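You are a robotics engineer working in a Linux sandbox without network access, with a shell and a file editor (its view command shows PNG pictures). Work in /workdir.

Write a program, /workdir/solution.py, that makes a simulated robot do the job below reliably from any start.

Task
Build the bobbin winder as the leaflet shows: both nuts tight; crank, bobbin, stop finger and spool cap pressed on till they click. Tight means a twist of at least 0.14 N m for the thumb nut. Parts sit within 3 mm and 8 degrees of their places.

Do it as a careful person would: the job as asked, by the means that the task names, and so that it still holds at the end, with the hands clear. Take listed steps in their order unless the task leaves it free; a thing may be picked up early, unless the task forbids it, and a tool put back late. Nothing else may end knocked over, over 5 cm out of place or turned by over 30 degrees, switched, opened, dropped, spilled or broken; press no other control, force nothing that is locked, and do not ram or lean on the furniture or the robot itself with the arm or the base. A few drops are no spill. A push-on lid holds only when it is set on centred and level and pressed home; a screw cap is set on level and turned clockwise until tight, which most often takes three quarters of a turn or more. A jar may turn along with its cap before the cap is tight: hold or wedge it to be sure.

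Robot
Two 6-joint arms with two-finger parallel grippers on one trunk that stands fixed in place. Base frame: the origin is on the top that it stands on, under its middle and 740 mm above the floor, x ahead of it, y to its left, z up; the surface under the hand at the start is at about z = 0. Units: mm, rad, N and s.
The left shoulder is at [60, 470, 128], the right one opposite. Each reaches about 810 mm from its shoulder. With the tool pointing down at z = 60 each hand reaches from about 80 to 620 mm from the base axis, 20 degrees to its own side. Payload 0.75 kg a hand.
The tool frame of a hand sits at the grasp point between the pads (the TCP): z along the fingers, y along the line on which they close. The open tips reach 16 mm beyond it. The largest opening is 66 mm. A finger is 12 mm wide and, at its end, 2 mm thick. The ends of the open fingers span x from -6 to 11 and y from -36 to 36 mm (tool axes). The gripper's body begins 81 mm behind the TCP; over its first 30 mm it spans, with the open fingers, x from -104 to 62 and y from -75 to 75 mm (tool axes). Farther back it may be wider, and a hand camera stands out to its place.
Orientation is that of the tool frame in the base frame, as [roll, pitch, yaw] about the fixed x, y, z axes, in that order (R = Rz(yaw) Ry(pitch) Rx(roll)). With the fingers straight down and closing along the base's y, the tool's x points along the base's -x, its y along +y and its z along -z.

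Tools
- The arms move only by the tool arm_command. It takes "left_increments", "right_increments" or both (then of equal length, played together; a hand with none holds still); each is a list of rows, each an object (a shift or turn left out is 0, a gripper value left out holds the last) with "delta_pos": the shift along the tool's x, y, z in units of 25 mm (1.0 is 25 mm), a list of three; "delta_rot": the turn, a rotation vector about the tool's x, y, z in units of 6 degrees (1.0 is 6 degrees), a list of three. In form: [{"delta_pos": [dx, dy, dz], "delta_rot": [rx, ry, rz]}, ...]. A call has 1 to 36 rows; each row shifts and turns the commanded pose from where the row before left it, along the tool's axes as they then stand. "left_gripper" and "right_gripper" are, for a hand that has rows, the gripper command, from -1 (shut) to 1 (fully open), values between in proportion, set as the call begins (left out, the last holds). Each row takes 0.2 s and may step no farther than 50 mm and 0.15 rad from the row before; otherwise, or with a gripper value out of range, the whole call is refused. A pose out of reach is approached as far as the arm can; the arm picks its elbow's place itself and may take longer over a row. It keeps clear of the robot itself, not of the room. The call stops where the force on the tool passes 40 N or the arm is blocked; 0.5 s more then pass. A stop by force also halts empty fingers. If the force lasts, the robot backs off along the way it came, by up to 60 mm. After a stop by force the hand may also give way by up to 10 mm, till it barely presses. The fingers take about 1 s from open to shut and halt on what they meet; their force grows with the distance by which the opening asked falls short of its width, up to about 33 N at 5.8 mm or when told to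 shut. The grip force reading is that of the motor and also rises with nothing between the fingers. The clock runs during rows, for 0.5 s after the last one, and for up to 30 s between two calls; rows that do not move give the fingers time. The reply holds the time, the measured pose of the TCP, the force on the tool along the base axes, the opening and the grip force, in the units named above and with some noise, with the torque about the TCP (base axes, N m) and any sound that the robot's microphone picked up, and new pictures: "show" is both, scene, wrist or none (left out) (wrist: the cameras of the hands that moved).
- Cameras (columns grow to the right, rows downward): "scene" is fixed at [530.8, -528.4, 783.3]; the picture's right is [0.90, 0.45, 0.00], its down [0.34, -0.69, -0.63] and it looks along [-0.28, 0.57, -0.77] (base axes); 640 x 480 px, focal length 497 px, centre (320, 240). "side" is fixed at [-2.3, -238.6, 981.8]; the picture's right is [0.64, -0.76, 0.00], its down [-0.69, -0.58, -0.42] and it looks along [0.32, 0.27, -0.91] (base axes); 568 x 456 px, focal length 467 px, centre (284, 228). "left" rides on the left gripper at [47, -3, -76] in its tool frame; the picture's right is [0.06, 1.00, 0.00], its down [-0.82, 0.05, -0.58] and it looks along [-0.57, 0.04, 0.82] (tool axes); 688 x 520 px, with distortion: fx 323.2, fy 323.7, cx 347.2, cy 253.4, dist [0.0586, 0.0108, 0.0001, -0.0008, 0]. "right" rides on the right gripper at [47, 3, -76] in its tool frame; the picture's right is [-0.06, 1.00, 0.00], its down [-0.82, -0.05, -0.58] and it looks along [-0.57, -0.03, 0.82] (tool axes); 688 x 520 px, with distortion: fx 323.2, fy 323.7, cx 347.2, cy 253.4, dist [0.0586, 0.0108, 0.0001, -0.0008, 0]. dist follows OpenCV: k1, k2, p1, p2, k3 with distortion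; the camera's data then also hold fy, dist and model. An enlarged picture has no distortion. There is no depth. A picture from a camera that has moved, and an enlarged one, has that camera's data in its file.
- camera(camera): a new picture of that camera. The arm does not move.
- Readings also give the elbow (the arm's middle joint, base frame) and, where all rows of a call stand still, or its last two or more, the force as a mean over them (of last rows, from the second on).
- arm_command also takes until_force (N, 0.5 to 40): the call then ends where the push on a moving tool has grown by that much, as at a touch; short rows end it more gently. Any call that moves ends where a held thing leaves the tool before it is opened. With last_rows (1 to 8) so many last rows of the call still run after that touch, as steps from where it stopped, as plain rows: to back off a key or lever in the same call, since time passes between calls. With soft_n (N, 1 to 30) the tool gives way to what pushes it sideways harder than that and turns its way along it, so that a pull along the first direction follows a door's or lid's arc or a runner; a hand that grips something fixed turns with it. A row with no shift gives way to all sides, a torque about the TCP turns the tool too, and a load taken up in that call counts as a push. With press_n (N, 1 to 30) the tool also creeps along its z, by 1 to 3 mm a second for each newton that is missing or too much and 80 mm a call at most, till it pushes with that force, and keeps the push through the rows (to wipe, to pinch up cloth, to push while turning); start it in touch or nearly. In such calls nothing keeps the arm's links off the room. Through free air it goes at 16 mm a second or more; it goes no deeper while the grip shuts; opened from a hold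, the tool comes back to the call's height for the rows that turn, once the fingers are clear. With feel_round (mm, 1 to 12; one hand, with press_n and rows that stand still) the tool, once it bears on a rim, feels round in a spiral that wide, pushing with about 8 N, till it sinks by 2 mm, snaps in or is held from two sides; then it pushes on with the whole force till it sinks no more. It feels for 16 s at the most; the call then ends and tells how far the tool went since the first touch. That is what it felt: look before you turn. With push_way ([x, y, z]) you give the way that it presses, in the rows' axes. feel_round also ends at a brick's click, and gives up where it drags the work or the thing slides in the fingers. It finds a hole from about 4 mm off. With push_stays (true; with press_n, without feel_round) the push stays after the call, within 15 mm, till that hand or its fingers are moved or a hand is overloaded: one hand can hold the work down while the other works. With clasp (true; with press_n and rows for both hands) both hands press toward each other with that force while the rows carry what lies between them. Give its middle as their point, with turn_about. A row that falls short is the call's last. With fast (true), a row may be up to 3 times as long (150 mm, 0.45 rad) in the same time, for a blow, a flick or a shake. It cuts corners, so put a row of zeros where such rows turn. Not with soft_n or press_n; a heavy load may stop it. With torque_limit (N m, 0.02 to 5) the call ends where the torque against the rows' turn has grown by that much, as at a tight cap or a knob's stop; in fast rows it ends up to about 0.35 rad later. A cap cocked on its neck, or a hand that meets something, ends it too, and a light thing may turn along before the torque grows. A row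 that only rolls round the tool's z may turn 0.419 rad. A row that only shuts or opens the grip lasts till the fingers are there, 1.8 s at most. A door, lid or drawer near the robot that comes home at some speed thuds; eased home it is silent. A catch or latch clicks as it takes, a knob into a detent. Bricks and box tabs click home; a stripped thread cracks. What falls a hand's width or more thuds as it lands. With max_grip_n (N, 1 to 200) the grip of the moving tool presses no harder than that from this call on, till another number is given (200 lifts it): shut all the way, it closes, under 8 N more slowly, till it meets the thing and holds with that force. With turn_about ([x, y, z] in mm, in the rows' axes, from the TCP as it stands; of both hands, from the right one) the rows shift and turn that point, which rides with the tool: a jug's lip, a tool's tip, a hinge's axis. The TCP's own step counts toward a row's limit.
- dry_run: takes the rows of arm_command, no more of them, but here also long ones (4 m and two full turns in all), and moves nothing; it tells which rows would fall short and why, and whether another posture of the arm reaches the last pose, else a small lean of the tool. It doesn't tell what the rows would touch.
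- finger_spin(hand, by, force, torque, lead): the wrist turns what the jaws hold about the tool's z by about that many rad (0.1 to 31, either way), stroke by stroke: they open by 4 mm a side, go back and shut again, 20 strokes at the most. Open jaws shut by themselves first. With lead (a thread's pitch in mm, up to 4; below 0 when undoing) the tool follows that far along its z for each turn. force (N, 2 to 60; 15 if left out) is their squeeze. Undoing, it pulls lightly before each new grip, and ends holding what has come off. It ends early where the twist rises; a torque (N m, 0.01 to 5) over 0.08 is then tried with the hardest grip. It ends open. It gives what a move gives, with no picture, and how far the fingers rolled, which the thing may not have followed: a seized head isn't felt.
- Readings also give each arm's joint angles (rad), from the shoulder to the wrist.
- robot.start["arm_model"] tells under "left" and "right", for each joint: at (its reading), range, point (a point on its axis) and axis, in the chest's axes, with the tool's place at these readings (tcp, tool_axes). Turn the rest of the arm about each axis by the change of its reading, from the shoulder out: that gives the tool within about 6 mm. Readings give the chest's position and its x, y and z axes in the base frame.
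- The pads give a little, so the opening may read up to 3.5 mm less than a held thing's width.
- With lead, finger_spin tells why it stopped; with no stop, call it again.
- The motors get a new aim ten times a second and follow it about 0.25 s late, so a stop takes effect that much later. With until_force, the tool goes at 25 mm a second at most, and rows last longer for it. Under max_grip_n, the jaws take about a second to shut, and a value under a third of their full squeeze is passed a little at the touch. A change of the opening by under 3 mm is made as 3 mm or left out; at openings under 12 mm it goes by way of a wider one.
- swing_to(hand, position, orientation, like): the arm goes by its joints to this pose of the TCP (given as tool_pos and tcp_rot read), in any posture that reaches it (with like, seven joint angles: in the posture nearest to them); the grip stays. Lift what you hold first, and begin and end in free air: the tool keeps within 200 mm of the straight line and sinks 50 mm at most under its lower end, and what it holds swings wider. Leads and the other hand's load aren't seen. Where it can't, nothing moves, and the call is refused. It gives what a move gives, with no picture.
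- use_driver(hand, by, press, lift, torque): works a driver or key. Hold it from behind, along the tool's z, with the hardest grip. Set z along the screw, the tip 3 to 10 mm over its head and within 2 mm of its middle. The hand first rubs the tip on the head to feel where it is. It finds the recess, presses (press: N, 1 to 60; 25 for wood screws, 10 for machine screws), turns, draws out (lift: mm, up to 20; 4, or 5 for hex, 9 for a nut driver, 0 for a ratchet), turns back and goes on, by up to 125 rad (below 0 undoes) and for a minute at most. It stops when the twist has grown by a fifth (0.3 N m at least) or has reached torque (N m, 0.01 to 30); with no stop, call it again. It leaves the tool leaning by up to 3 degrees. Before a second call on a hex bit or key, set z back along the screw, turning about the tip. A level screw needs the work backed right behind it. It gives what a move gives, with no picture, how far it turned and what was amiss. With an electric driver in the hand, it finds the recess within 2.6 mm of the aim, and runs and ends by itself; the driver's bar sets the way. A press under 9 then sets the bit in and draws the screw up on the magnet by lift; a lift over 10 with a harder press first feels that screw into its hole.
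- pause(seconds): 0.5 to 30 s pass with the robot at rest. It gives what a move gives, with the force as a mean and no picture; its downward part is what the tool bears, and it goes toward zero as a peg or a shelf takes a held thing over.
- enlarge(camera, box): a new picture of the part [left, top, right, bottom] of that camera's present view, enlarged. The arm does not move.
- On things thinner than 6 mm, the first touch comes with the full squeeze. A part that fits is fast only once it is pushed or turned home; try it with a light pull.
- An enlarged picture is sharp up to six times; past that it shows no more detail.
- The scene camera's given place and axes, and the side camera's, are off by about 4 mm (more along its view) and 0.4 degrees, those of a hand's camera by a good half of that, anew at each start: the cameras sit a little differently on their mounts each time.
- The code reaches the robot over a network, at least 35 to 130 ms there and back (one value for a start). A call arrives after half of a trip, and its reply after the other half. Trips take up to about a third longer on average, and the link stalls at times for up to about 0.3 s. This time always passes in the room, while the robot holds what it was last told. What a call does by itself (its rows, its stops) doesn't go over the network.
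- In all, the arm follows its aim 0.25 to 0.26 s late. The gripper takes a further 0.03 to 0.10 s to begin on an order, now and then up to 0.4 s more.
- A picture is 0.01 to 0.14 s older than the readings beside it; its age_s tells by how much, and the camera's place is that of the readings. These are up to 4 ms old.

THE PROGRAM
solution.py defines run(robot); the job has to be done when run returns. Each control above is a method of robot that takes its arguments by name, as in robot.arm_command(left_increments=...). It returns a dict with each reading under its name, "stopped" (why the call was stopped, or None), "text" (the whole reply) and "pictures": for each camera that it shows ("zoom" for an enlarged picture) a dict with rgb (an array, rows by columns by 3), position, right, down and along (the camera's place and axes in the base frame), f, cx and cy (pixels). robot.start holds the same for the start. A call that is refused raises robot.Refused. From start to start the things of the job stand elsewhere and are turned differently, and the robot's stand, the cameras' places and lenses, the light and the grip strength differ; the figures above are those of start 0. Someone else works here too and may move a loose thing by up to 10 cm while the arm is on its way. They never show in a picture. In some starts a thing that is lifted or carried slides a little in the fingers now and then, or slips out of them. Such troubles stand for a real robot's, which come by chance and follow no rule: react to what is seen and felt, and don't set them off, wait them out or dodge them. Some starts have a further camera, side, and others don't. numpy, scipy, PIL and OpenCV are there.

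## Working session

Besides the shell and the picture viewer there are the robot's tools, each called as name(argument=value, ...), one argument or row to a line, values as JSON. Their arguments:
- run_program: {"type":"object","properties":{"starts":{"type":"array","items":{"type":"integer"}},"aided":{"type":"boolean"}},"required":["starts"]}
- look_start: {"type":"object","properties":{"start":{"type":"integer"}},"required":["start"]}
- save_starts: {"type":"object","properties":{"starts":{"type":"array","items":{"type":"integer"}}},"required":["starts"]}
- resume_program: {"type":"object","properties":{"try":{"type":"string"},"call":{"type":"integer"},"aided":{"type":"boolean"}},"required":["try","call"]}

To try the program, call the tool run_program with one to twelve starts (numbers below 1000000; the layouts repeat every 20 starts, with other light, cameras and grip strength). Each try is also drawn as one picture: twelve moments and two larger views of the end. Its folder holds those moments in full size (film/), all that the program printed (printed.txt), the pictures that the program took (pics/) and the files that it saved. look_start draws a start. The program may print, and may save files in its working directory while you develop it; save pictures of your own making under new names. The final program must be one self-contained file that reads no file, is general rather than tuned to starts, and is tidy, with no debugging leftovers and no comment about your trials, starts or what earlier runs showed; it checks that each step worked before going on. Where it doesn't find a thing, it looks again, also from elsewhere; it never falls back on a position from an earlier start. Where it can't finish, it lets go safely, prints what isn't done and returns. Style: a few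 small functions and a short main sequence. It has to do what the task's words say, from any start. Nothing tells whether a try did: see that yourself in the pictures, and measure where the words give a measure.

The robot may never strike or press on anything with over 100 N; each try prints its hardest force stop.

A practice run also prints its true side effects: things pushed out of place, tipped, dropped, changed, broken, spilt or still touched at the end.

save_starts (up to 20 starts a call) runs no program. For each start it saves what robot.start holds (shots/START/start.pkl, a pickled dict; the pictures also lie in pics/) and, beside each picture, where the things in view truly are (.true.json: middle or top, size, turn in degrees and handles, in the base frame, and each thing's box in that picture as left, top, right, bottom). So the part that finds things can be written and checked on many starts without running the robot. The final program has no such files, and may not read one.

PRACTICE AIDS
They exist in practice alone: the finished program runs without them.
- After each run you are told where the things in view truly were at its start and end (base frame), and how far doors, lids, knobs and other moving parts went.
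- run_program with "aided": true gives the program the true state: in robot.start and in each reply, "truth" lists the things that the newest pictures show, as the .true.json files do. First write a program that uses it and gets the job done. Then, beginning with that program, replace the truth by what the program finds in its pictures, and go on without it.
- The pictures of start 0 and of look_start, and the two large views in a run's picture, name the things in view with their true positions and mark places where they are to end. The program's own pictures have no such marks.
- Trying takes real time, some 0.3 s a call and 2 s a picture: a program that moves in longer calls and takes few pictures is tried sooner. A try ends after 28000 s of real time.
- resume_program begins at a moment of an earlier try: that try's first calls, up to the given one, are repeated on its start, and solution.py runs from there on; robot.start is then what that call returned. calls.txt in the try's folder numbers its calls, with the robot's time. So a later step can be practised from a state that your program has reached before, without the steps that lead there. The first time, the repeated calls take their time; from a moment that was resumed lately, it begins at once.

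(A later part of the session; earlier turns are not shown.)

run_program(
  starts=[98,99,100,101,102,103,104,105,106,107,108,109],
)

```text
start 98: the program ran to its end; ended at 1875 s after 1135 calls; force stops 0; side effects: none; picture: runs/051_start98/film.png
truly, at the start (base frame, mm): drive wheel middle [311.0, -199.0, 24.0], turned 116.0 degrees; idler hub middle [87.0, 213.0, 7.0], turned 146.0 degrees; rubber tyre middle [220.0, 285.0, 5.0], turned 114.0 degrees; spindle middle [457.0, 310.0, 23.0], turned -71.0 degrees; bridge plate middle [318.0, -29.0, 16.0], turned -93.0 degrees; spool pin middle [337.0, 102.0, 49.0], turned -99.0 degrees; felt pad middle [353.0, 204.0, 20.0], turned -99.0 degrees; thread spool middle [224.0, 410.0, 26.0], turned 107.0 degrees; thread guide middle [345.0, 153.0, 32.0], turned -99.0 degrees; thumb nut middle [216.0, -354.0, 7.0], turned -35.0 degrees; thumb nut middle [398.0, -192.0, 7.0], turned -36.0 degrees; crank middle [155.0, -222.0, 8.0], turned 125.0 degrees; bobbin middle [508.0, 280.0, 6.0], turned 28.0 degrees; stop finger middle [403.0, -19.0, 6.0], turned 121.0 degrees; spool cap middle [446.0, -291.0, 6.0], turned 110.0 degrees; pin rest middle [345.0, 153.0, 13.0], turned -99.0 degrees
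truly, at the end (base frame, mm): drive wheel middle [196.0, -83.0, 42.0], turned -168.0 degrees; idler hub middle [194.0, -39.0, 25.0], turned 146.0 degrees; rubber tyre middle [194.0, -39.0, 26.0], turned 71.0 degrees; spindle middle [193.0, -14.0, 41.0], turned -129.0 degrees; bridge plate middle [194.0, -56.0, 38.0], turned -88.0 degrees; spool pin middle [222.0, 58.0, 57.0], turned -116.0 degrees; felt pad middle [222.0, 58.0, 32.0], turned -149.0 degrees; thread spool middle [222.0, 58.0, 60.0], turned 48.0 degrees; thread guide middle [237.0, 26.0, 40.0], turned -88.0 degrees; thumb nut middle [198.0, -128.0, 48.0], turned 2.0 degrees; thumb nut middle [192.0, 14.0, 48.0], turned -29.0 degrees; crank middle [197.0, -98.0, 73.0], turned -87.0 degrees; bobbin middle [193.0, -14.0, 56.0], turned 61.0 degrees; stop finger middle [220.0, -13.0, 56.0], turned -87.0 degrees; spool cap middle [222.0, 58.0, 93.0], turned 153.0 degrees; pin rest middle [346.0, 149.0, 13.0], turned -100.0 degrees
drive wheel: the drive wheel is not where it was
The bobbin winder is built.

start 99: the program ran to its end; ended at 1683 s after 1082 calls; force stops 0; side effects: none; picture: runs/051_start99/film.png
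truly, at the start (base frame, mm): drive wheel middle [78.0, -255.0, 24.0], turned 152.0 degrees; idler hub middle [443.0, 161.0, 7.0], turned 19.0 degrees; rubber tyre middle [83.0, 211.0, 5.0], turned 174.0 degrees; spindle middle [384.0, 211.0, 23.0], turned -7.0 degrees; bridge plate middle [396.0, 1.0, 16.0], turned -101.0 degrees; spool pin middle [312.0, 248.0, 49.0], turned -70.0 degrees; felt pad middle [276.0, 346.0, 20.0], turned -70.0 degrees; thread spool middle [499.0, 312.0, 26.0], turned -140.0 degrees; thread guide middle [294.0, 297.0, 32.0], turned -70.0 degrees; thumb nut middle [487.0, -14.0, 7.0], turned -80.0 degrees; thumb nut middle [185.0, -102.0, 7.0], turned -166.0 degrees; crank middle [267.0, -263.0, 8.0], turned 21.0 degrees; bobbin middle [379.0, 438.0, 6.0], turned -30.0 degrees; stop finger middle [246.0, -145.0, 6.0], turned -30.0 degrees; spool cap middle [291.0, -374.0, 6.0], turned 16.0 degrees; winder base middle [270.0, 30.0, 29.0], turned -90.0 degrees
truly, at the end (base frame, mm): drive wheel middle [252.0, -19.0, 42.0], turned 121.0 degrees; idler hub middle [253.0, 24.0, 25.0], turned -28.0 degrees; rubber tyre middle [254.0, 24.0, 26.0], turned 171.0 degrees; spindle middle [254.0, 49.0, 41.0], turned -36.0 degrees; bridge plate middle [254.0, 7.0, 38.0], turned -91.0 degrees; spool pin middle [287.0, 120.0, 57.0], turned -103.0 degrees; felt pad middle [287.0, 120.0, 32.0], turned -135.0 degrees; thread spool middle [287.0, 120.0, 60.0], turned 174.0 degrees; thread guide middle [300.0, 87.0, 40.0], turned -91.0 degrees; thumb nut middle [254.0, 77.0, 48.0], turned 84.0 degrees; thumb nut middle [252.0, -65.0, 48.0], turned 117.0 degrees; crank middle [252.0, -35.0, 73.0], turned -91.0 degrees; bobbin middle [254.0,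 49.0, 56.0], turned -106.0 degrees; stop finger middle [281.0, 49.0, 56.0], turned -92.0 degrees; spool cap middle [287.0, 120.0, 93.0], turned -122.0 degrees; pin rest middle [296.0, 294.0, 13.0], turned -70.0 degrees
The bobbin winder is built.

start 100: the program ran to its end; ended at 1777 s after 1127 calls; force stops 0; side effects: none; picture: runs/051_start100/film.png
truly, at the start (base frame, mm): drive wheel middle [409.0, -213.0, 24.0], turned -56.0 degrees; idler hub middle [338.0, 364.0, 7.0], turned 83.0 degrees; rubber tyre middle [362.0, 229.0, 5.0], turned -157.0 degrees; spindle middle [430.0, 352.0, 23.0], turned 24.0 degrees; bridge plate middle [338.0, -53.0, 16.0], turned -100.0 degrees; spool pin middle [296.0, 150.0, 49.0], turned -89.0 degrees; felt pad middle [294.0, 254.0, 20.0], turned -89.0 degrees; thread spool middle [203.0, 394.0, 26.0], turned -97.0 degrees; thread guide middle [295.0, 202.0, 32.0], turned -89.0 degrees; thumb nut middle [481.0, -251.0, 7.0], turned 100.0 degrees; thumb nut middle [266.0, -340.0, 7.0], turned 145.0 degrees; crank middle [185.0, -277.0, 8.0], turned 6.0 degrees; bobbin middle [325.0, 68.0, 6.0], turned 76.0 degrees; stop finger middle [277.0, -193.0, 6.0], turned -72.0 degrees; spool cap middle [59.0, -181.0, 6.0], turned -130.0 degrees; pin rest middle [295.0, 202.0, 13.0], turned -89.0 degrees
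truly, at the end (base frame, mm): drive wheel middle [204.0, -69.0, 42.0], turned -9.0 degrees; idler hub middle [202.0, -26.0, 25.0], turned 9.0 degrees; rubber tyre middle [202.0, -26.0, 26.0], turned 159.0 degrees; spindle middle [201.0, -1.0, 41.0], turned -34.0 degrees; bridge plate middle [203.0, -43.0, 38.0], turned -88.0 degrees; spool pin middle [231.0, 72.0, 57.0], turned -97.0 degrees; felt pad middle [231.0, 71.0, 32.0], turned 30.0 degrees; thread spool middle [231.0, 71.0, 60.0], turned -142.0 degrees; thread guide middle [246.0, 39.0, 40.0], turned -88.0 degrees; thumb nut middle [200.0, 28.0, 48.0], turned 71.0 degrees; thumb nut middle [205.0, -114.0, 48.0], turned 127.0 degrees; crank middle [204.0, -85.0, 73.0], turned -87.0 degrees; bobbin middle [201.0, -1.0, 56.0], turned 64.0 degrees; stop finger middle [229.0, 0.0, 56.0], turned -88.0 degrees; spool cap middle [231.0, 72.0, 93.0], turned -85.0 degrees; pin rest middle [296.0, 198.0, 13.0], turned -90.0 degrees
spool cap: the spool cap is not where it was
The bobbin winder is built.

start 101: the program ran to its end; ended at 1821 s after 1140 calls; force stops 0; side effects: none; picture: runs/051_start101/film.png
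truly, at the start (base frame, mm): drive wheel middle [405.0, -365.0, 24.0], turned -83.0 degrees; idler hub middle [133.0, 292.0, 7.0], turned 68.0 degrees; rubber tyre middle [193.0, 203.0, 5.0], turned -76.0 degrees; spindle middle [443.0, 161.0, 23.0], turned -126.0 degrees; bridge plate middle [366.0, 75.0, 16.0], turned -88.0 degrees; spool pin middle [347.0, 249.0, 49.0], turned -85.0 degrees; felt pad middle [338.0, 353.0, 20.0], turned -85.0 degrees; thread spool middle [440.0, 271.0, 26.0], turned -18.0 degrees; thread guide middle [343.0, 301.0, 32.0], turned -85.0 degrees; thumb nut middle [106.0, -141.0, 7.0], turned 42.0 degrees; thumb nut middle [427.0, -126.0, 7.0], turned 151.0 degrees; crank middle [459.0, -55.0, 8.0], turned -8.0 degrees; bobbin middle [467.0, -3.0, 6.0], turned -31.0 degrees; stop finger middle [242.0, -160.0, 6.0], turned -108.0 degrees; spool cap middle [331.0, -250.0, 6.0], turned -41.0 degrees; bridge rest middle [366.0, 76.0, 6.0], turned -88.0 degrees
truly, at the end (base frame, mm): drive wheel middle [254.0, -15.0, 42.0], turned -39.0 degrees; idler hub middle [254.0, 29.0, 25.0], turned 50.0 degrees; rubber tyre middle [254.0, 28.0, 26.0], turned -101.0 degrees; spindle middle [254.0, 54.0, 41.0], turned -154.0 degrees; bridge plate middle [254.0, 11.0, 38.0], turned -90.0 degrees; spool pin middle [286.0, 125.0, 57.0], turned -100.0 degrees; felt pad middle [286.0, 125.0, 32.0], turned -151.0 degrees; thread spool middle [286.0, 125.0, 60.0], turned -46.0 degrees; thread guide middle [300.0, 92.0, 40.0], turned -91.0 degrees; thumb nut middle [254.0, -60.0, 48.0], turned 1.0 degrees; thumb nut middle [254.0, 82.0, 48.0], turned 122.0 degrees; crank middle [254.0, -30.0, 73.0], turned -89.0 degrees; bobbin middle [254.0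, 54.0, 56.0], turned 6.0 degrees; stop finger middle [282.0, 54.0, 56.0], turned -90.0 degrees; spool cap middle [286.0, 125.0, 93.0], turned 5.0 degrees; pin rest middle [343.0, 301.0, 13.0], turned -85.0 degrees
The bobbin winder is built.

start 102: the program ran to its end; ended at 1646 s after 1053 calls; force stops 0; side effects: none; picture: runs/051_start102/film.png
truly, at the start (base frame, mm): drive wheel middle [424.0, -408.0, 24.0], turned 165.0 degrees; idler hub middle [377.0, -52.0, 7.0], turned 179.0 degrees; rubber tyre middle [429.0, -37.0, 5.0], turned -53.0 degrees; spindle middle [290.0, 199.0, 23.0], turned -159.0 degrees; bridge plate middle [372.0, -198.0, 16.0], turned -64.0 degrees; spool pin middle [357.0, 37.0, 49.0], turned -89.0 degrees; felt pad middle [356.0, 141.0, 20.0], turned -89.0 degrees; thread spool middle [252.0, 136.0, 26.0], turned 23.0 degrees; thread guide middle [356.0, 89.0, 32.0], turned -89.0 degrees; thumb nut middle [199.0, -506.0, 7.0], turned 75.0 degrees; thumb nut middle [106.0, -160.0, 7.0], turned 3.0 degrees; crank middle [329.0, -433.0, 8.0], turned -150.0 degrees; bobbin middle [184.0, 230.0, 6.0], turned -6.0 degrees; stop finger middle [227.0, -334.0, 6.0], turned -83.0 degrees; spool cap middle [256.0, -420.0, 6.0], turned -151.0 degrees; pin rest middle [356.0, 89.0, 13.0], turned -89.0 degrees
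truly, at the end (base frame, mm): drive wheel middle [203.0, -168.0, 42.0], turned -149.0 degrees; idler hub middle [203.0, -124.0, 25.0], turned 46.0 degrees; rubber tyre middle [202.0, -124.0, 26.0], turned -22.0 degrees; spindle middle [202.0, -99.0, 41.0], turned 172.0 degrees; bridge plate middle [203.0, -141.0, 38.0], turned -89.0 degrees; spool pin middle [233.0, -27.0, 57.0], turned -104.0 degrees; felt pad middle [233.0, -27.0, 32.0], turned 41.0 degrees; thread spool middle [233.0, -28.0, 60.0], turned 8.0 degrees; thread guide middle [247.0, -60.0, 40.0], turned -89.0 degrees; thumb nut middle [205.0, -213.0, 48.0], turned 113.0 degrees; thumb nut middle [201.0, -71.0, 48.0], turned -6.0 degrees; crank middle [204.0, -183.0, 73.0], turned -89.0 degrees; bobbin middle [202.0, -99.0, 56.0], turned -21.0 degrees; stop finger middle [230.0, -98.0, 56.0], turned -89.0 degrees; spool cap middle [233.0, -27.0, 93.0], turned -104.0 degrees; bridge rest middle [373.0, -197.0, 6.0], turned -64.0 degrees
crank: the fingers did not get to the crank
The bobbin winder is built.

start 103: the program ran to its end; ended at 1744 s after 1122 calls; force stops 0; side effects: none; picture: runs/051_start103/film.png
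truly, at the start (base frame, mm): drive wheel middle [445.0, -398.0, 24.0], turned -63.0 degrees; idler hub middle [469.0, 110.0, 7.0], turned -45.0 degrees; rubber tyre middle [179.0, 83.0, 5.0], turned -136.0 degrees; spindle middle [328.0, 304.0, 23.0], turned -13.0 degrees; bridge plate middle [406.0, -43.0, 16.0], turned -90.0 degrees; spool pin middle [407.0, 93.0, 49.0], turned -85.0 degrees; felt pad middle [398.0, 197.0, 20.0], turned -85.0 degrees; thread spool middle [123.0, -12.0, 26.0], turned 86.0 degrees; thread guide middle [403.0, 145.0, 32.0], turned -85.0 degrees; thumb nut middle [231.0, -403.0, 7.0], turned -140.0 degrees; thumb nut middle [390.0, -325.0, 7.0], turned 85.0 degrees; crank middle [92.0, -240.0, 8.0], turned -53.0 degrees; bobbin middle [371.0, -164.0, 6.0], turned 36.0 degrees; stop finger middle [259.0, -286.0, 6.0], turned 79.0 degrees; spool cap middle [447.0, -267.0, 6.0], turned 103.0 degrees; bridge rest middle [406.0, -42.0, 6.0], turned -90.0 degrees
truly, at the end (base frame, mm): drive wheel middle [247.0, -124.0, 42.0], turned -19.0 degrees; idler hub middle [247.0, -81.0, 25.0], turned -74.0 degrees; rubber tyre middle [247.0, -81.0, 26.0], turned -140.0 degrees; spindle middle [247.0, -56.0, 41.0], turned -59.0 degrees; bridge plate middle [247.0, -99.0, 38.0], turned -90.0 degrees; spool pin middle [279.0, 15.0, 57.0], turned -104.0 degrees; felt pad middle [279.0, 15.0, 32.0], turned 61.0 degrees; thread spool middle [279.0, 15.0, 60.0], turned 101.0 degrees; thread guide middle [293.0, -18.0, 40.0], turned -90.0 degrees; thumb nut middle [247.0, -170.0, 48.0], turned -165.0 degrees; thumb nut middle [247.0, -28.0, 48.0], turned 148.0 degrees; crank middle [247.0, -140.0, 73.0], turned -90.0 degrees; bobbin middle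 [247.0, -56.0, 56.0], turned 65.0 degrees; stop finger middle [275.0, -56.0, 56.0], turned -90.0 degrees; spool cap middle [279.0, 15.0, 93.0], turned 135.0 degrees; pin rest middle [402.0, 144.0, 13.0], turned -85.0 degrees
thumb nut: the thumb nut is not where it was
The bobbin winder is built.

start 104: the program ran to its end; ended at 1795 s after 1168 calls; force stops 0; side effects: none; picture: runs/051_start104/film.png
truly, at the start (base frame, mm): drive wheel middle [183.0, -165.0, 24.0], turned -143.0 degrees; idler hub middle [332.0, 287.0, 7.0], turned -74.0 degrees; rubber tyre middle [247.0, 416.0, 5.0], turned 3.0 degrees; spindle middle [93.0, 273.0, 23.0], turned -128.0 degrees; bridge plate middle [305.0, 46.0, 16.0], turned -104.0 degrees; spool pin middle [237.0, 242.0, 49.0], turned -106.0 degrees; felt pad middle [266.0, 341.0, 20.0], turned -106.0 degrees; thread spool middle [156.0, 319.0, 26.0], turned 134.0 degrees; thread guide middle [251.0, 292.0, 32.0], turned -106.0 degrees; thumb nut middle [150.0, -367.0, 7.0], turned 90.0 degrees; thumb nut middle [195.0, -250.0, 7.0], turned 89.0 degrees; crank middle [305.0, -91.0, 8.0], turned -33.0 degrees; bobbin middle [327.0, 232.0, 6.0], turned 144.0 degrees; stop finger middle [196.0, -336.0, 6.0], turned -59.0 degrees; spool cap middle [-27.0, -82.0, 6.0], turned 71.0 degrees; leaflet middle [518.0, 12.0, 133.0], turned -92.0 degrees
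truly, at the end (base frame, mm): drive wheel middle [153.0, -11.0, 42.0], turned 127.0 degrees; idler hub middle [153.0, 32.0, 25.0], turned -134.0 degrees; rubber tyre middle [153.0, 32.0, 26.0], turned -71.0 degrees; spindle middle [153.0, 57.0, 41.0], turned -127.0 degrees; bridge plate middle [152.0, 14.0, 38.0], turned -90.0 degrees; spool pin middle [185.0, 129.0, 57.0], turned -137.0 degrees; felt pad middle [185.0, 129.0, 32.0], turned -150.0 degrees; thread spool middle [185.0, 129.0, 60.0], turned 120.0 degrees; thread guide middle [199.0, 96.0, 40.0], turned -89.0 degrees; thumb nut middle [153.0, 86.0, 48.0], turned 15.0 degrees; thumb nut middle [153.0, -56.0, 48.0], turned 93.0 degrees; crank middle [153.0, -27.0, 73.0], turned -90.0 degrees; bobbin middle [153.0, 57.0, 56.0], turned 115.0 degrees; stop finger middle [180.0, 58.0, 56.0], turned -90.0 degrees; spool cap middle [185.0, 129.0, 93.0], turned 76.0 degrees; pin rest middle [251.0, 287.0, 13.0], turned -107.0 degrees
drive wheel: the drive wheel is not where it was
The bobbin winder is built.

start 105: the program ran to its end; ended at 2185 s after 1409 calls; force stops 0; side effects: none; picture: runs/051_start105/film.png
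truly, at the start (base frame, mm): drive wheel middle [154.0, -146.0, 24.0], turned -42.0 degrees; idler hub middle [109.0, 216.0, 7.0], turned -63.0 degrees; rubber tyre middle [366.0, 39.0, 5.0], turned -74.0 degrees; spindle middle [447.0, 327.0, 23.0], turned -20.0 degrees; bridge plate middle [451.0, -51.0, 16.0], turned -102.0 degrees; spool pin middle [246.0, 121.0, 49.0], turned -118.0 degrees; felt pad middle [295.0, 213.0, 20.0], turned -118.0 degrees; thread spool middle [252.0, 341.0, 26.0], turned -132.0 degrees; thread guide middle [270.0, 167.0, 32.0], turned -118.0 degrees; thumb nut middle [371.0, -157.0, 7.0], turned 141.0 degrees; thumb nut middle [351.0, -269.0, 7.0], turned -50.0 degrees; crank middle [414.0, -374.0, 8.0], turned 126.0 degrees; bobbin middle [369.0, 171.0, 6.0], turned -102.0 degrees; stop finger middle [152.0, -353.0, 6.0], turned -44.0 degrees; spool cap middle [209.0, -272.0, 6.0], turned 122.0 degrees; winder base middle [270.0, -70.0, 29.0], turned -90.0 degrees
truly, at the end (base frame, mm): drive wheel middle [247.0, -125.0, 42.0], turned -57.0 degrees; idler hub middle [245.0, -82.0, 25.0], turned -69.0 degrees; rubber tyre middle [245.0, -82.0, 26.0], turned -96.0 degrees; bridge plate middle [246.0, -99.0, 38.0], turned -88.0 degrees; spool pin middle [272.0, 17.0, 57.0], turned -125.0 degrees; felt pad middle [272.0, 16.0, 32.0], turned -161.0 degrees; thread spool middle [272.0, 16.0, 60.0], turned -175.0 degrees; thread guide middle [288.0, -16.0, 40.0], turned -87.0 degrees; thumb nut middle [242.0, -28.0, 48.0], turned 147.0 degrees; thumb nut middle [249.0, -170.0, 48.0], turned -38.0 degrees; crank middle [248.0, -140.0, 73.0], turned -87.0 degrees; bobbin middle [243.0, -56.0, 56.0], turned -127.0 degrees; stop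 finger middle [271.0, -55.0, 56.0], turned -87.0 degrees; spool cap middle [272.0, 17.0, 93.0], turned 125.0 degrees; pin rest middle [271.0, 164.0, 13.0], turned -119.0 degrees; winder base middle [259.0, -79.0, 29.0], turned -87.0 degrees
The bobbin winder is built.

start 106: the program ran to its end; ended at 1994 s after 1246 calls; force stops 0; side effects: none; picture: runs/051_start106/film.png
truly, at the start (base frame, mm): drive wheel middle [200.0, -366.0, 24.0], turned 61.0 degrees; idler hub middle [251.0, 251.0, 7.0], turned -20.0 degrees; rubber tyre middle [206.0, 186.0, 5.0], turned 107.0 degrees; spindle middle [397.0, 26.0, 23.0], turned -168.0 degrees; bridge plate middle [291.0, -60.0, 16.0], turned -76.0 degrees; spool pin middle [304.0, 76.0, 49.0], turned -86.0 degrees; felt pad middle [296.0, 180.0, 20.0], turned -86.0 degrees; thread spool middle [85.0, 149.0, 26.0], turned -137.0 degrees; thread guide middle [300.0, 128.0, 32.0], turned -86.0 degrees; thumb nut middle [385.0, -180.0, 7.0], turned -36.0 degrees; thumb nut middle [259.0, -215.0, 7.0], turned 132.0 degrees; crank middle [348.0, -355.0, 8.0], turned -112.0 degrees; bobbin middle [304.0, 237.0, 6.0], turned 50.0 degrees; stop finger middle [254.0, -297.0, 6.0], turned -87.0 degrees; spool cap middle [373.0, 104.0, 6.0], turned -149.0 degrees; pin rest middle [300.0, 128.0, 13.0], turned -86.0 degrees
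truly, at the end (base frame, mm): drive wheel middle [153.0, -77.0, 42.0], turned 106.0 degrees; idler hub middle [151.0, -34.0, 25.0], turned -59.0 degrees; rubber tyre middle [151.0, -34.0, 26.0], turned 83.0 degrees; spindle middle [151.0, -8.0, 41.0], turned -149.0 degrees; bridge plate middle [151.0, -51.0, 38.0], turned -89.0 degrees; spool pin middle [258.0, 91.0, 3.0], turned 20.0 degrees; felt pad middle [301.0, 174.0, 23.0], turned -67.0 degrees; thread spool middle [85.0, 149.0, 26.0], turned -137.0 degrees; thread guide middle [196.0, 31.0, 40.0], turned -89.0 degrees; thumb nut middle [150.0, 20.0, 48.0], turned -32.0 degrees; thumb nut middle [153.0, -122.0, 48.0], turned 132.0 degrees; crank middle [152.0, -93.0, 73.0], turned -90.0 degrees; bobbin middle [151.0, -8.0, 56.0], turned 22.0 degrees; stop finger middle [179.0, -8.0, 56.0], turned -86.0 degrees; spool cap middle [373.0, 104.0, 6.0], turned -149.0 degrees; thread cone middle [550.0, 475.0, 57.0], turned -20.0 degrees
crank: stopped in row 7 (right hand): the held thing left the tool; the commanded pose is now the measured one
spool pin: the fingers did not get to the spool pin
spool pin: the fingers did not get to the spool pin
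spool pin: out of reach
spool pin: the fingers did not get to the spool pin
spool pin: the fingers did not get to the spool pin
spool pin: the fingers missed the spool pin
spool pin: the fingers missed the spool pin
spool pin: the spool pin is out of reach
spool pin: the fingers did not get to the spool pin
spool pin: the fingers did not get to the spool pin
spool pin: the fingers did not get to the spool pin
spool pin: the fingers missed the spool pin
Stopped: the spool pin could not be fitted
Not fitted: spool pin, felt pad, thread spool, spool cap

start 107: the program ran to its end; ended at 1714 s after 1047 calls; force stops 0; side effects: none; picture: runs/051_start107/film.png
truly, at the start (base frame, mm): drive wheel middle [273.0, -411.0, 24.0], turned -28.0 degrees; idler hub middle [461.0, 238.0, 7.0], turned 114.0 degrees; rubber tyre middle [205.0, 328.0, 5.0], turned -120.0 degrees; spindle middle [325.0, 247.0, 23.0], turned -100.0 degrees; bridge plate middle [383.0, 69.0, 16.0], turned -87.0 degrees; spool pin middle [393.0, 209.0, 49.0], turned -92.0 degrees; felt pad middle [397.0, 313.0, 20.0], turned -92.0 degrees; thread spool middle [463.0, 437.0, 26.0], turned -65.0 degrees; thread guide middle [395.0, 261.0, 32.0], turned -92.0 degrees; thumb nut middle [150.0, -71.0, 7.0], turned 68.0 degrees; thumb nut middle [382.0, -239.0, 7.0], turned 37.0 degrees; crank middle [216.0, -213.0, 8.0], turned -85.0 degrees; bobbin middle [259.0, 250.0, 6.0], turned -51.0 degrees; stop finger middle [98.0, -298.0, 6.0], turned 23.0 degrees; spool cap middle [402.0, -77.0, 6.0], turned -22.0 degrees; winder base middle [270.0, 30.0, 29.0], turned -90.0 degrees
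truly, at the end (base frame, mm): drive wheel middle [250.0, -15.0, 42.0], turned 22.0 degrees; idler hub middle [250.0, 29.0, 25.0], turned 69.0 degrees; rubber tyre middle [251.0, 29.0, 26.0], turned -167.0 degrees; spindle middle [250.0, 54.0, 41.0], turned -126.0 degrees; bridge plate middle [251.0, 11.0, 38.0], turned -90.0 degrees; spool pin middle [393.0, 209.0, 49.0], turned -92.0 degrees; felt pad middle [397.0, 313.0, 20.0], turned -92.0 degrees; thread spool middle [463.0, 437.0, 26.0], turned -65.0 degrees; thread guide middle [395.0, 261.0, 32.0], turned -92.0 degrees; thumb nut middle [250.0, -60.0, 48.0], turned 29.0 degrees; thumb nut middle [250.0, 82.0, 48.0], turned 84.0 degrees; crank middle [250.0, -30.0, 73.0], turned -90.0 degrees; bobbin middle [250.0, 54.0, 56.0], turned -81.0 degrees; stop finger middle [278.0, 54.0, 57.0], turned -94.0 degrees; spool cap middle [402.0, -77.0, 6.0], turned -22.0 degrees; pin rest middle [395.0, 261.0, 13.0], turned -92.0 degrees
stop finger: out of reach
stop finger: out of reach
stop finger: out of reach
stop finger: out of reach
stop finger: out of reach
stop finger: out of reach
stop finger: out of reach
stop finger: out of reach
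stop finger: out of reach
stop finger: out of reach
stop finger: out of reach
stop finger: out of reach
stop finger: out of reach
stop finger: out of reach
stop finger: out of reach
stop finger: out of reach
stop finger: out of reach
stop finger: out of reach
stop finger: out of reach
stop finger: out of reach
stop finger: out of reach
stop finger: out of reach
Stopped: the stop finger could not be fitted
Not fitted: stop finger, thread guide, spool pin, felt pad, thread spool, spool cap

start 108: the program ran to its end; ended at 1911 s after 1221 calls; force stops 0; side effects: none; picture: runs/051_start108/film.png
truly, at the start (base frame, mm): drive wheel middle [53.0, -250.0, 24.0], turned -92.0 degrees; idler hub middle [-11.0, 125.0, 7.0], turned 114.0 degrees; rubber tyre middle [123.0, 199.0, 5.0], turned -122.0 degrees; spindle middle [165.0, -240.0, 23.0], turned 83.0 degrees; bridge plate middle [273.0, -24.0, 16.0], turned -90.0 degrees; spool pin middle [220.0, 139.0, 49.0], turned -78.0 degrees; felt pad middle [198.0, 241.0, 20.0], turned -78.0 degrees; thread spool middle [314.0, 106.0, 26.0], turned 155.0 degrees; thread guide middle [209.0, 190.0, 32.0], turned -78.0 degrees; thumb nut middle [284.0, -337.0, 7.0], turned 31.0 degrees; thumb nut middle [170.0, -411.0, 7.0], turned 6.0 degrees; crank middle [396.0, -403.0, 8.0], turned 165.0 degrees; bobbin middle [92.0, 315.0, 6.0], turned -126.0 degrees; stop finger middle [324.0, -217.0, 6.0], turned 155.0 degrees; spool cap middle [338.0, -3.0, 6.0], turned -117.0 degrees; bridge rest middle [273.0, -23.0, 6.0], turned -90.0 degrees
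truly, at the end (base frame, mm): drive wheel middle [104.0, -133.0, 42.0], turned -106.0 degrees; idler hub middle [103.0, -90.0, 25.0], turned 178.0 degrees; rubber tyre middle [103.0, -90.0, 26.0], turned -130.0 degrees; spindle middle [102.0, -64.0, 41.0], turned 113.0 degrees; bridge plate middle [103.0, -107.0, 38.0], turned -88.0 degrees; spool pin middle [132.0, 8.0, 57.0], turned -93.0 degrees; felt pad middle [132.0, 8.0, 32.0], turned 62.0 degrees; thread spool middle [132.0, 8.0, 60.0], turned 142.0 degrees; thread guide middle [147.0, -24.0, 40.0], turned -88.0 degrees; thumb nut middle [101.0, -36.0, 48.0], turned 63.0 degrees; thumb nut middle [106.0, -178.0, 48.0], turned 25.0 degrees; crank middle [105.0, -148.0, 73.0], turned -88.0 degrees; bobbin middle [102.0, -64.0, 56.0], turned -135.0 degrees; stop finger middle [130.0, -63.0, 56.0], turned -90.0 degrees; spool cap middle [132.0, 8.0, 93.0], turned -99.0 degrees; pin rest middle [210.0, 185.0, 13.0], turned -78.0 degrees
The bobbin winder is built.

start 109: the program ran to its end; ended at 1730 s after 1083 calls; force stops 0; side effects: none; picture: runs/051_start109/film.png
truly, at the start (base frame, mm): drive wheel middle [101.0, -336.0, 24.0], turned -53.0 degrees; idler hub middle [432.0, 132.0, 7.0], turned -94.0 degrees; rubber tyre middle [177.0, 369.0, 5.0], turned -59.0 degrees; spindle middle [309.0, 69.0, 23.0], turned 159.0 degrees; bridge plate middle [365.0, -48.0, 16.0], turned -57.0 degrees; spool pin middle [357.0, 147.0, 49.0], turned -62.0 degrees; felt pad middle [309.0, 239.0, 20.0], turned -62.0 degrees; thread spool middle [229.0, 114.0, 26.0], turned -166.0 degrees; thread guide middle [333.0, 193.0, 32.0], turned -62.0 degrees; thumb nut middle [436.0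, -274.0, 7.0], turned -139.0 degrees; thumb nut middle [282.0, -377.0, 7.0], turned 125.0 degrees; crank middle [361.0, -232.0, 8.0], turned -173.0 degrees; bobbin middle [420.0, 72.0, 6.0], turned 105.0 degrees; stop finger middle [45.0, -149.0, 6.0], turned -45.0 degrees; spool cap middle [180.0, -304.0, 6.0], turned -15.0 degrees; pin rest middle [333.0, 193.0, 13.0], turned -62.0 degrees
truly, at the end (base frame, mm): drive wheel middle [203.0, -117.0, 42.0], turned -52.0 degrees; idler hub middle [202.0, -74.0, 25.0], turned -106.0 degrees; rubber tyre middle [203.0, -74.0, 26.0], turned -72.0 degrees; spindle middle [202.0, -49.0, 41.0], turned 147.0 degrees; bridge plate middle [202.0, -91.0, 38.0], turned -89.0 degrees; spool pin middle [232.0, 23.0, 57.0], turned -101.0 degrees; felt pad middle [232.0, 23.0, 32.0], turned -104.0 degrees; thread spool middle [232.0, 23.0, 60.0], turned -180.0 degrees; thread guide middle [246.0, -10.0, 40.0], turned -88.0 degrees; thumb nut middle [204.0, -163.0, 48.0], turned -139.0 degrees; thumb nut middle [201.0, -21.0, 48.0], turned 69.0 degrees; crank middle [204.0, -133.0, 73.0], turned -87.0 degrees; bobbin middle [202.0, -49.0, 56.0], turned 77.0 degrees; stop finger middle [229.0, -49.0, 56.0], turned -87.0 degrees; spool cap middle [232.0, 23.0, 93.0], turned 1.0 degrees; pin rest middle [334.0, 192.0, 13.0], turned -62.0 degrees
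The bobbin winder is built.
```

```bash
cd /workdir; grep -n "CHECKPOINT 8" runs/051_start107/log.txt; awk '/CHECKPOINT 8/{f=1} f' runs/051_start107/log.txt | cut -c1-190 | head -60
```

```text
186:CHECKPOINT 8 828 clock 1332.7 21:08:37 cpu 214
CHECKPOINT 8 828 clock 1332.7 21:08:37 cpu 214
   dry 829 every row is in reach
   dry 830 every row is in reach
PLAN stop finger right 830 seated yaw 113 0 lean -0
  seen 835 [ 1.83  2.23  1.88  0.19 -0.05 -0.25] score 0.81 share 0.80
  grasp [-0.52 -0.    0.38 -0.07 -0.07  0.02] width 12.8
  held 846 [ 0.75 -0.    0.11  0.03 -0.04  0.24] tilt 1.8 share 0.86 0.86 pinch [ 3.64 -0.   11.69]
  base 847 [-0.08 -0.31 -0.1  -0.29  0.96  0.21] share 0.71
   engage True 863 [-1.29  0.05 -5.89 -0.33  0.2   0.43] F [-3.  -9.3  6.4] w 12.8
   down lead 8.0 864 [-1.34 -0.12 -5.86 -0.11  0.04 -0.01] F [ 9.7 21.8  3. ] w 12.8
  base 871 [-0.8  -0.19  0.11 -0.21 -0.17  0.09] share 0.71
  inspect 872 [ 0.01  0.3   2.18  2.54 -3.06  3.64] score 0.77 share 0.80
TROUBLE 873 out of reach (array([294.56,  58.61,  66.77]), 7.6)
  base 879 [-0.5  -2.07  0.18 -0.02 -0.85  0.31] share 0.48
  inspect 880 [-1.53 -2.    0.02 -1.3  -0.59 -4.4 ] score 0.66 share 0.81
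TROUBLE 880 out of reach (array([290.21,  47.48,  90.54]), 24.6)
  base 885 [ 0.7   1.72  0.08 -0.16 -0.24 -0.36] share 0.72
  inspect 886 [-0.14 -0.27  0.89 -1.79 -0.71 -3.47] score 0.70 share 0.84
TROUBLE 887 out of reach (array([283.82,  33.25,  87.94]), 9.2)
  base 893 [ 0.01 -0.05 -0.03 -0.15 -0.21 -0.03] share 0.72
  inspect 894 [-0.21 -0.21  1.24 -1.8  -0.75 -3.54] score 0.71 share 0.83
TROUBLE 895 out of reach (array([283.82,  35.02,  94.14]), 8.6)
  base 901 [-0.24 -0.16 -0.01 -0.16 -0.21 -0.01] share 0.72
  inspect 902 [-0.14 -0.17  1.01 -1.79 -0.71 -3.46] score 0.71 share 0.83
TROUBLE 903 out of reach (array([283.06,  33.81,  90.84]), 9.2)
  base 909 [-0.09  0.26  0.01 -0.16 -0.21  0.01] share 0.72
  inspect 910 [-0.14 -0.28  1.15 -1.73 -0.79 -3.49] score 0.71 share 0.84
TROUBLE 911 out of reach (array([283.06,  32.87,  92.22]), 8.4)
  base 917 [ 0.16 -0.24 -0.34 -0.15 -0.22 -0.02] share 0.72
  inspect 918 [-0.14 -0.16  1.09 -1.71 -0.83 -3.55] score 0.71 share 0.83
TROUBLE 919 out of reach (array([282.74,  32.02,  90.04]), 8.8)
  base 925 [ 0.02  0.23 -0.15 -0.17 -0.19  0.  ] share 0.73
  inspect 926 [-0.07 -0.16  1.05 -1.65 -0.87 -3.48] score 0.70 share 0.84
TROUBLE 927 out of reach (array([281.69,  29.81,  88.9 ]), 7.8)
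  base 933 [ 0.09 -0.12  0.01 -0.18 -0.25  0.  ] share 0.72
  inspect 934 [-0.1  -0.22  0.92 -1.55 -0.86 -3.48] score 0.69 share 0.83
TROUBLE 935 out of reach (array([280.91,  27.66,  90.76]), 7.6)
  base 941 [-0.04  0.21 -0.09 -0.17 -0.24  0.03] share 0.73
  inspect 942 [-0.12 -0.15  0.98 -1.56 -0.93 -3.52] score 0.72 share 0.82
TROUBLE 943 out of reach (array([280.14,  26.67,  94.66]), 9.0)
  base 949 [ 0.07 -0.19  0.13 -0.16 -0.25 -0.  ] share 0.72
  inspect 950 [-0.07 -0.21  0.92 -1.54 -0.93 -3.5 ] score 0.70 share 0.83
TROUBLE 951 out of reach (array([281.13,  26.79,  91.57]), 8.0)
  base 957 [-0.1  -0.09 -0.19 -0.19 -0.26 -0.01] share 0.73
  inspect 958 [-0.11 -0.13  0.97 -1.43 -0.9  -3.48] score 0.71 share 0.83
TROUBLE 959 out of reach (array([279.97,  25.27,  91.84]), 8.0)
  base 965 [ 0.16  0.17 -0.05 -0.18 -0.26 -0.  ] share 0.72
  inspect 966 [-0.09 -0.08  0.94 -1.35 -0.86 -3.37] score 0.71 share 0.82
TROUBLE 967 out of reach (array([279.26,  23.69,  92.9 ]), 8.2)
  base 973 [-0.19 -0.03 -0.17 -0.19 -0.27 -0.  ] share 0.73
  inspect 974 [-0.16 -0.14  1.06 -1.43 -0.95 -3.44] score 0.71 share 0.82
TROUBLE 975 out of reach (array([279.14,  23.79,  94.12]), 8.4)
  base 981 [ 0.05  0.08  0.1  -0.18 -0.26 -0.01] share 0.72
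  inspect 982 [-0.06 -0.17  0.92 -1.41 -0.94 -3.44] score 0.70 share 0.83
TROUBLE 983 out of reach (array([279.7 ,  24.33,  90.84]), 8.8)
  base 989 [-0.18  0.06 -0.25 -0.17 -0.24 -0.03] share 0.73
  inspect 990 [-0.12 -0.16  1.07 -1.35 -0.92 -3.4 ] score 0.70 share 0.83
TROUBLE 991 out of reach (array([278.47,  22.7 ,  91.37]), 7.6)
  base 997 [ 0.11 -0.14  0.06 -0.19 -0.24  0.03] share 0.73
  inspect 998 [-0.1  -0.1   1.01 -1.34 -0.9  -3.35] score 0.71 share 0.82
```

```bash
cd /workdir; awk '/CHECKPOINT 7/{f=1} f' runs/051_start106/log.txt | cut -c1-210 | grep -v "press z" | head -150
```

```text
CHECKPOINT 7 703 clock 1161.6 21:04:07 cpu 148
   dry 704 every row is in reach
   dry 705 every row is in reach
   dry 706 every row is in reach
PLAN crank right 706 [ 200.   -240.      9.35] yaw 339 129 lean 90
  seen 713 [ 0.14  0.74  0.22  0.51 -0.24 -0.3 ] score 0.73 share 0.67
  grasp [ 1.42  1.31  0.11  0.33 -0.13 -0.34] width 13.1
  held 723 [-0.64 -0.83 -1.47 -2.52  0.18  1.18] tilt 88.0 share 0.64 0.64 pinch [ 3.57 -0.39 13.08]
  set down [ 0.49  2.29 -0.36 -0.01 -0.11  0.43] [-5.2 -8.3 14.3]
PLAN crank right 732 [ 200.  -240.    -0.5] yaw 304 270 lean 43
  seen 737 [ 0.82  0.15 -0.36  2.59 -0.64 -1.02] score 0.62 share 0.75
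  grasp [ 1.02 -0.15  0.6   0.19 -0.55  0.01] width 13.1
  held 747 [ 0.38 -0.82  0.07  1.81 -1.28 -0.03] tilt 2.1 share 0.75 0.75 pinch [ 3.49 -0.37 14.99]
  set down [ 0.45 -0.31  0.84 -0.19 -0.39  0.1 ] [-1.7 -2.7 14. ]
PLAN crank right 757 seated yaw 180 90 lean -0
  seen 763 [-0.84  2.27  0.52 -1.01 -0.51 -0.96] score 0.66 share 0.67
  grasp [ 0.82 -0.32  0.56  0.53 -0.15 -0.19] width 16.6
   call 771 arm_command | clock: 1271.6 / right joints allow a turn about the tool's z of: [4.363, -1.745] / head pan, tilt: [-0.25, 1.016] / stopped in row 7 (right hand): the held thing left the tool; the com
TROUBLE 771 stopped in row 7 (right hand): the held thing left the tool; the commanded pose is now the measured one (array([ 182.19, -159.  ,   60.31]), 0.0)
  found crank 0.54 [ 184.62 -197.6     8.38] tilt 88
   dry 780 every row is in reach
   dry 781 every row is in reach
PLAN crank right 781 [ 180.   -220.      8.97] yaw 65 305 lean 90
  seen 786 [-0.52  0.8  -0.06  1.32  0.95  0.05] score 0.64 share 0.68
  grasp [ 0.86  0.25  0.29  0.22 -0.08  0.04] width 13.1
  held 797 [ 0.24 -0.37 -0.04  0.62  1.02  0.53] tilt 86.3 share 0.72 0.72 pinch [ 3.87 -0.19 12.83]
  set down [ 0.68  0.37 -0.61 -0.16 -0.05 -0.28] [ -3.3 -10.2  15.9]
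PLAN crank right 806 [ 180.  -220.    -0.5] yaw 120 270 lean 43
  seen 811 [-1.02  2.09 -0.87 -1.18 -1.8  -0.2 ] score 0.63 share 0.72
  grasp [-1.21  1.97  2.47  0.54  0.25  0.26] width 13.1
  held 823 [ 1.31 -0.2  -0.09  0.48 -0.06 -0.21] tilt 0.8 share 0.77 0.77 pinch [ 4.12 -0.05 16.71]
  set down [ 1.68  0.    0.47 -0.02 -0.24 -0.04] [-2.  -5.  12.2]
PLAN crank right 832 seated yaw 0 270 lean -0
  seen 837 [ 0.29  2.17  0.91 -0.14 -0.59  0.35] score 0.75 share 0.72
  grasp [-1.23  0.73 -0.18  0.34 -0.16  0.19] width 16.6
  held 849 [-0.07 -0.23  0.52  0.54 -0.71  1.79] tilt 1.4 share 0.64 0.64 pinch [ 1.52 -0.13 11.55]
  base 850 [ 0.02 -0.73  0.05 -0.19 -0.42 -0.45] share 0.72
  mate drive wheel [ 0.05  0.02 -0.01] share 0.81
   engage True 854 [ 0.24 -0.73 -4.86 -0.37  0.    0.2 ] F [-1.6 -1.8  2.8] w 16.6
   down lead 8.0 855 [ 0.27  0.55 -7.34 -0.14  0.02 -0.22] F [-0.1  0.5 11.4] w 16.6
  base 862 [-0.73  0.62  0.74 -0.29 -1.79  0.52] share 0.73
  inspect 863 [ 1.03 -0.16  0.18 -0.63  1.1  -1.09] score 0.69 share 0.72
   call 871 arm_command | clock: 1436.0 / right joints allow a turn about the tool's z of: [0.175, -5.934] / head pan, tilt: [-0.25, 1.016] / heard: snap
  base 877 [-0.06 -0.07  1.14 -0.25 -2.03 -0.15] share 0.73
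  inspect 878 [ 1.32 -0.33 -1.18 -0.65  0.88 -0.88] score 0.66 share 0.69
CHECKPOINT 8 878 clock 1442.8 21:09:26 cpu 190
PLAN stop finger right 878 seated yaw 3 0 lean -0
  seen 883 [ 0.07 -2.07  1.41 -0.19 -0.09 -0.42] score 0.78 share 0.81
  grasp [-0.01  0.14 -0.1   0.04 -0.26 -0.27] width 12.8
  held 894 [ 0.12 -0.11 -0.56  0.11 -0.03 -0.74] tilt 0.7 share 0.85 0.85 pinch [ 2.87 -0.09 10.53]
  base 895 [ 1.93  0.33 -0.36  0.16  0.1   0.18] share 0.79
   engage True 905 [-0.82 -0.7  -5.52 -0.74 -0.05  0.12] F [-1.9 -7.5  0.2] w 12.8
   down lead 8.0 906 [-0.74 -0.06 -5.58  0.07 -0.22  0.11] F [ 2.8 10.5  3.2] w 12.8
  base 913 [-0.44  0.08 -0.69  0.12 -0.49 -0.14] share 0.72
  inspect 914 [ 0.12  0.31  2.28  3.34 -1.98  3.16] score 0.80 share 0.79
   call 923 arm_command | clock: 1524.9 / right joints allow a turn about the tool's z of: [1.745, -4.189] / head pan, tilt: [-0.25, 1.016] / heard: snap
  base 929 [ 0.14  0.11 -0.33  0.11 -0.52  0.01] share 0.72
  inspect 930 [-0.03 -0.11  1.36 -0.18  0.27  2.49] score 0.84 share 0.79
CHECKPOINT 9 930 clock 1530.9 21:11:56 cpu 213
PLAN thread guide left 930 seated yaw 4 0 lean -0
  seen 937 [ 0.17 -0.13  1.3  -0.06 -0.01  1.27] score 0.55 share 0.77
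  grasp [ 0.6   0.37  0.28 -0.39  0.18  0.56] width 4.8
  held 948 [-0.36 -0.19 -0.83  0.53 -0.78 -0.56] tilt 0.5 share 0.85 0.85 pinch [ 3.3   0.02 10.67]
  base 949 [-0.38  0.58  0.06  0.04  0.14  0.09] share 0.73
   engage True 955 [ 0.47  0.73 -2.81  0.11 -0.17 -0.43] F [-0.5  2.8  2.5] w 4.8
   down lead 14.0 956 [  0.45   0.06 -14.09   0.1   -0.04   0.06] F [0.6 0.6 7.5] w 4.8
  base 963 [-0.17 -0.02  0.14  0.    0.01  0.07] share 0.73
  inspect 964 [-0.22  0.03 -0.41  0.45 -0.11  2.51] score 0.52 share 0.81
CHECKPOINT 10 964 clock 1587.7 21:12:49 cpu 219
PLAN spool pin left 964 seated yaw 303 285 lean -0
  seen 969 [ 0.08 -0.18  0.32  0.21  0.31  0.  ] score 0.70 share 0.82
  grasp [-0.01  0.23 -1.49  0.3  -0.08  0.09] width 4.5
  held 980 [-15.66  -3.77  -5.27  -0.71 -13.81   0.07] tilt 13.9 share 0.79 0.83 pinch [-0.07 -4.42  6.09]
  base 981 [-0.76 -0.64 -0.31 -0.32 -0.08 -0.16] share 0.71
   engage True 987 [-1.01  2.1  -5.36  0.81  0.06 -0.41] F [-0.7  2.3  0.7] w 4.8
   down lead 14.0 988 [ -1.01   0.61 -14.07   0.28   0.05  -0.19] F [ 1.5 -4.9 10.6] w 4.8
  base 995 [-0.26 -0.33 -0.33 -0.13 -0.12  0.04] share 0.80
  inspect 996 [-0.17  0.69 15.44 -0.92 -1.82 -0.  ] score 0.11 share 0.44
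  found spool pin 0.56 [272.57  53.42   2.82] tilt 90
PLAN spool pin left 1003 [200.   140.     2.77] yaw 288 138 lean 90
  seen 1008 [-0.18 -0.78 -1.33 -5.42 -1.79  2.07] score 0.69 share 0.84
TROUBLE 1014 the fingers did not get to the spool pin (array([253.93, 101.6 ,   1.52]), 16.6)
PLAN spool pin left 1017 [200.   140.    10.68] yaw 290 140 lean 90
  seen 1022 [-0.1   0.43  1.14 -1.2  -0.62 -0.36] score 0.69 share 0.79
TROUBLE 1027 the fingers did not get to the spool pin (array([254.98, 102.3 ,   1.68]), 11.5)
  found spool pin 0.75 [246.12 130.55   1.8 ] tilt 90
PLAN spool pin right 1035 [380.   -60.     2.77] yaw 290 140 lean 90
  seen 1042 [-1.19 -0.49 -5.28 -4.3  -1.69 -0.02] score 0.78 share 0.78
TROUBLE 1042 out of reach (array([262.19,  73.72,  23.2 ]), 16.6)
PLAN spool pin right 1045 seated yaw 290 45 lean 43
  seen 1050 [ 2.27 -1.9  -4.85  4.84  1.54 -0.97] score 0.75 share 0.58
TROUBLE 1060 the fingers did not get to the spool pin (array([264.48,  82.2 ,  11.83]), 16.6)
  found spool pin 0.54 [287.59  77.86   8.49] tilt 90
   dry 1071 every row is in reach
   dry 1072 every row is in reach
   dry 1073 every row is in reach
   dry 1074 every row is in reach
PLAN spool pin right 1074 [ 180.   -220.      2.77] yaw 275 155 lean 109
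  seen 1081 [-0.45 10.08 -3.07 -1.06 -0.09 -0.03] score 0.55 share 0.78
TROUBLE 1087 the fingers did not get to the spool pin (array([284.01, 122.68,  11.15]), 11.5)
PLAN spool pin left 1090 [220.   140.     4.22] yaw 275 245 lean 72
  seen 1097 [ 3.71 11.51 -1.76  1.27  0.13  2.04] score 0.61 share 0.60
  grasp [-0.96 -1.92  2.82 -0.59 -0.44 -0.56] width 0.0
TROUBLE 1108 the fingers missed the spool pin (array([283.51, 151.56,  11.06]), 0.0)
   dry 1112 every row is in reach
   dry 1113 every row is in reach
   dry 1114 every row is in reach
   dry 1115 every row is in reach
   dry 1116 every row is in reach
   dry 1117 every row is in reach
   dry 1118 every row is in reach
   dry 1119 every row is in reach
   dry 1120 every row is in reach
   dry 1121 every row is in reach
   dry 1122 every row is in reach
   dry 1123 every row is in reach
   dry 1124 every row is in reach
   dry 1125 left hand would fall short: row 4 (row 4: the arm would meet the robot's body; short by 8.
   dry 1126 left hand would fall short: row 4 (row 4: the arm would meet the robot's body; short by 16
   dry 1127 left hand would fall short: row 4 (row 4: the arm would meet the robot's body; short by 6.
   dry 1128 every row is in reach
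   dry 1129 every row is in reach
PLAN spool pin left 1129 [220.   260.     2.77] yaw 277 97 lean 109
  seen 1134 [-0.37 11.37  1.88 -0.56 -0.08 -1.24] score 0.55 share 0.56
  grasp [ 0.14 -1.42  0.68 -0.09 -0.38 -0.03] width 0.0
TROUBLE 1140 the fingers missed the spool pin (array([285.33, 164.54,  10.54]), 0.0)
TROUBLE 1143 the spool pin is out of reach None
  found spool pin 0.45 [246.41 131.25   2.36] tilt 90
PLAN spool pin right 1149 seated yaw 108 330 lean 43
  seen 1156 [-1.03  2.39 -3.41  0.24  0.04  2.14] score 0.73 share 0.54
TROUBLE 1161 the fingers did not get to the spool pin (array([266.45,  83.63,   6.49]), 16.6)
  found spool pin 0.43 [273.07  54.2    2.59] tilt 90
   dry 1172 every row is in reach
   dry 1173 every row is in reach
   dry 1174 every row is in reach
   dry 1175 every row is in reach
   dry 1176 every row is in reach
   dry 1177 every row is in reach
PLAN spool pin left 1177 [220.   220.     2.78] yaw 288 198 lean 90
  seen 1182 [ 0.56 -1.44 -1.27 -6.3  -2.22  1.25] score 0.69 share 0.84
TROUBLE 1192 the fingers did not get to the spool pin (array([255.9 , 101.26,   1.88]), 17.3)
  found spool pin 0.47 [247.31 130.64   0.46] tilt 90
PLAN spool pin right 1200 [ 380.   -100.      2.77] yaw 290 140 lean 90
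  seen 1207 [ 0.38 -1.25 -3.64 -1.3  -0.46 -0.94] score 0.79 share 0.65
TROUBLE 1213 the fingers did not get to the spool pin (array([266.61,  83.19,   5.71]), 16.6)
  found spool pin 0.47 [287.23 160.25   8.81] tilt 90
   dry 1225 every row is in reach
   dry 1226 every row is in reach
PLAN spool pin left 1226 [140.   160.     2.77] yaw 275 335 lean 90
  seen 1231 [-1.8  13.93  2.66  0.9   0.11 -0.09] score 0.59 share 0.54
```

```bash
cd /workdir; cat dev/pics.py; ls runs/051_start106/*.jpg | sed -n '/0969/,$p' | xargs -n1 basename | tr '\n' ' '; python3 dev/pics.py 3 520 106:969:1060:seen:held:insp:base
```

```text
"""pics.py run cols width from to kinds: sheet of a run's overlays"""
exec(open('dev/lib.py').read())
tiles=[];lab=[]
for spec in sys.argv[3:]:
    s,a,b,*kinds=spec.split(':'); d=sorted(_g.glob(f'runs/*_start{s}'))[-1] if '_' not in s else 'runs/'+s
    for f in sorted(_g.glob(d+'/*.jpg')):
        n,k=os.path.basename(f)[:-4].split('_')
        if int(a)<=int(n)<=int(b) and (not kinds or k in kinds): tiles.append(cv2.imread(f)); lab.append(f'{s} {n} {k}')
sheet(tiles,int(sys.argv[1]),int(sys.argv[2]),labels=lab)
0969_seen.jpg 0980_held.jpg 0981_base.jpg 0995_base.jpg 0996_insp.jpg 1008_seen.jpg 1022_seen.jpg 1042_seen.jpg 1050_seen.jpg 1081_seen.jpg 1097_seen.jpg 1134_seen.jpg 1156_seen.jpg 1182_seen.jpg 1207_seen.jpg 1231_seen.jpg 
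```

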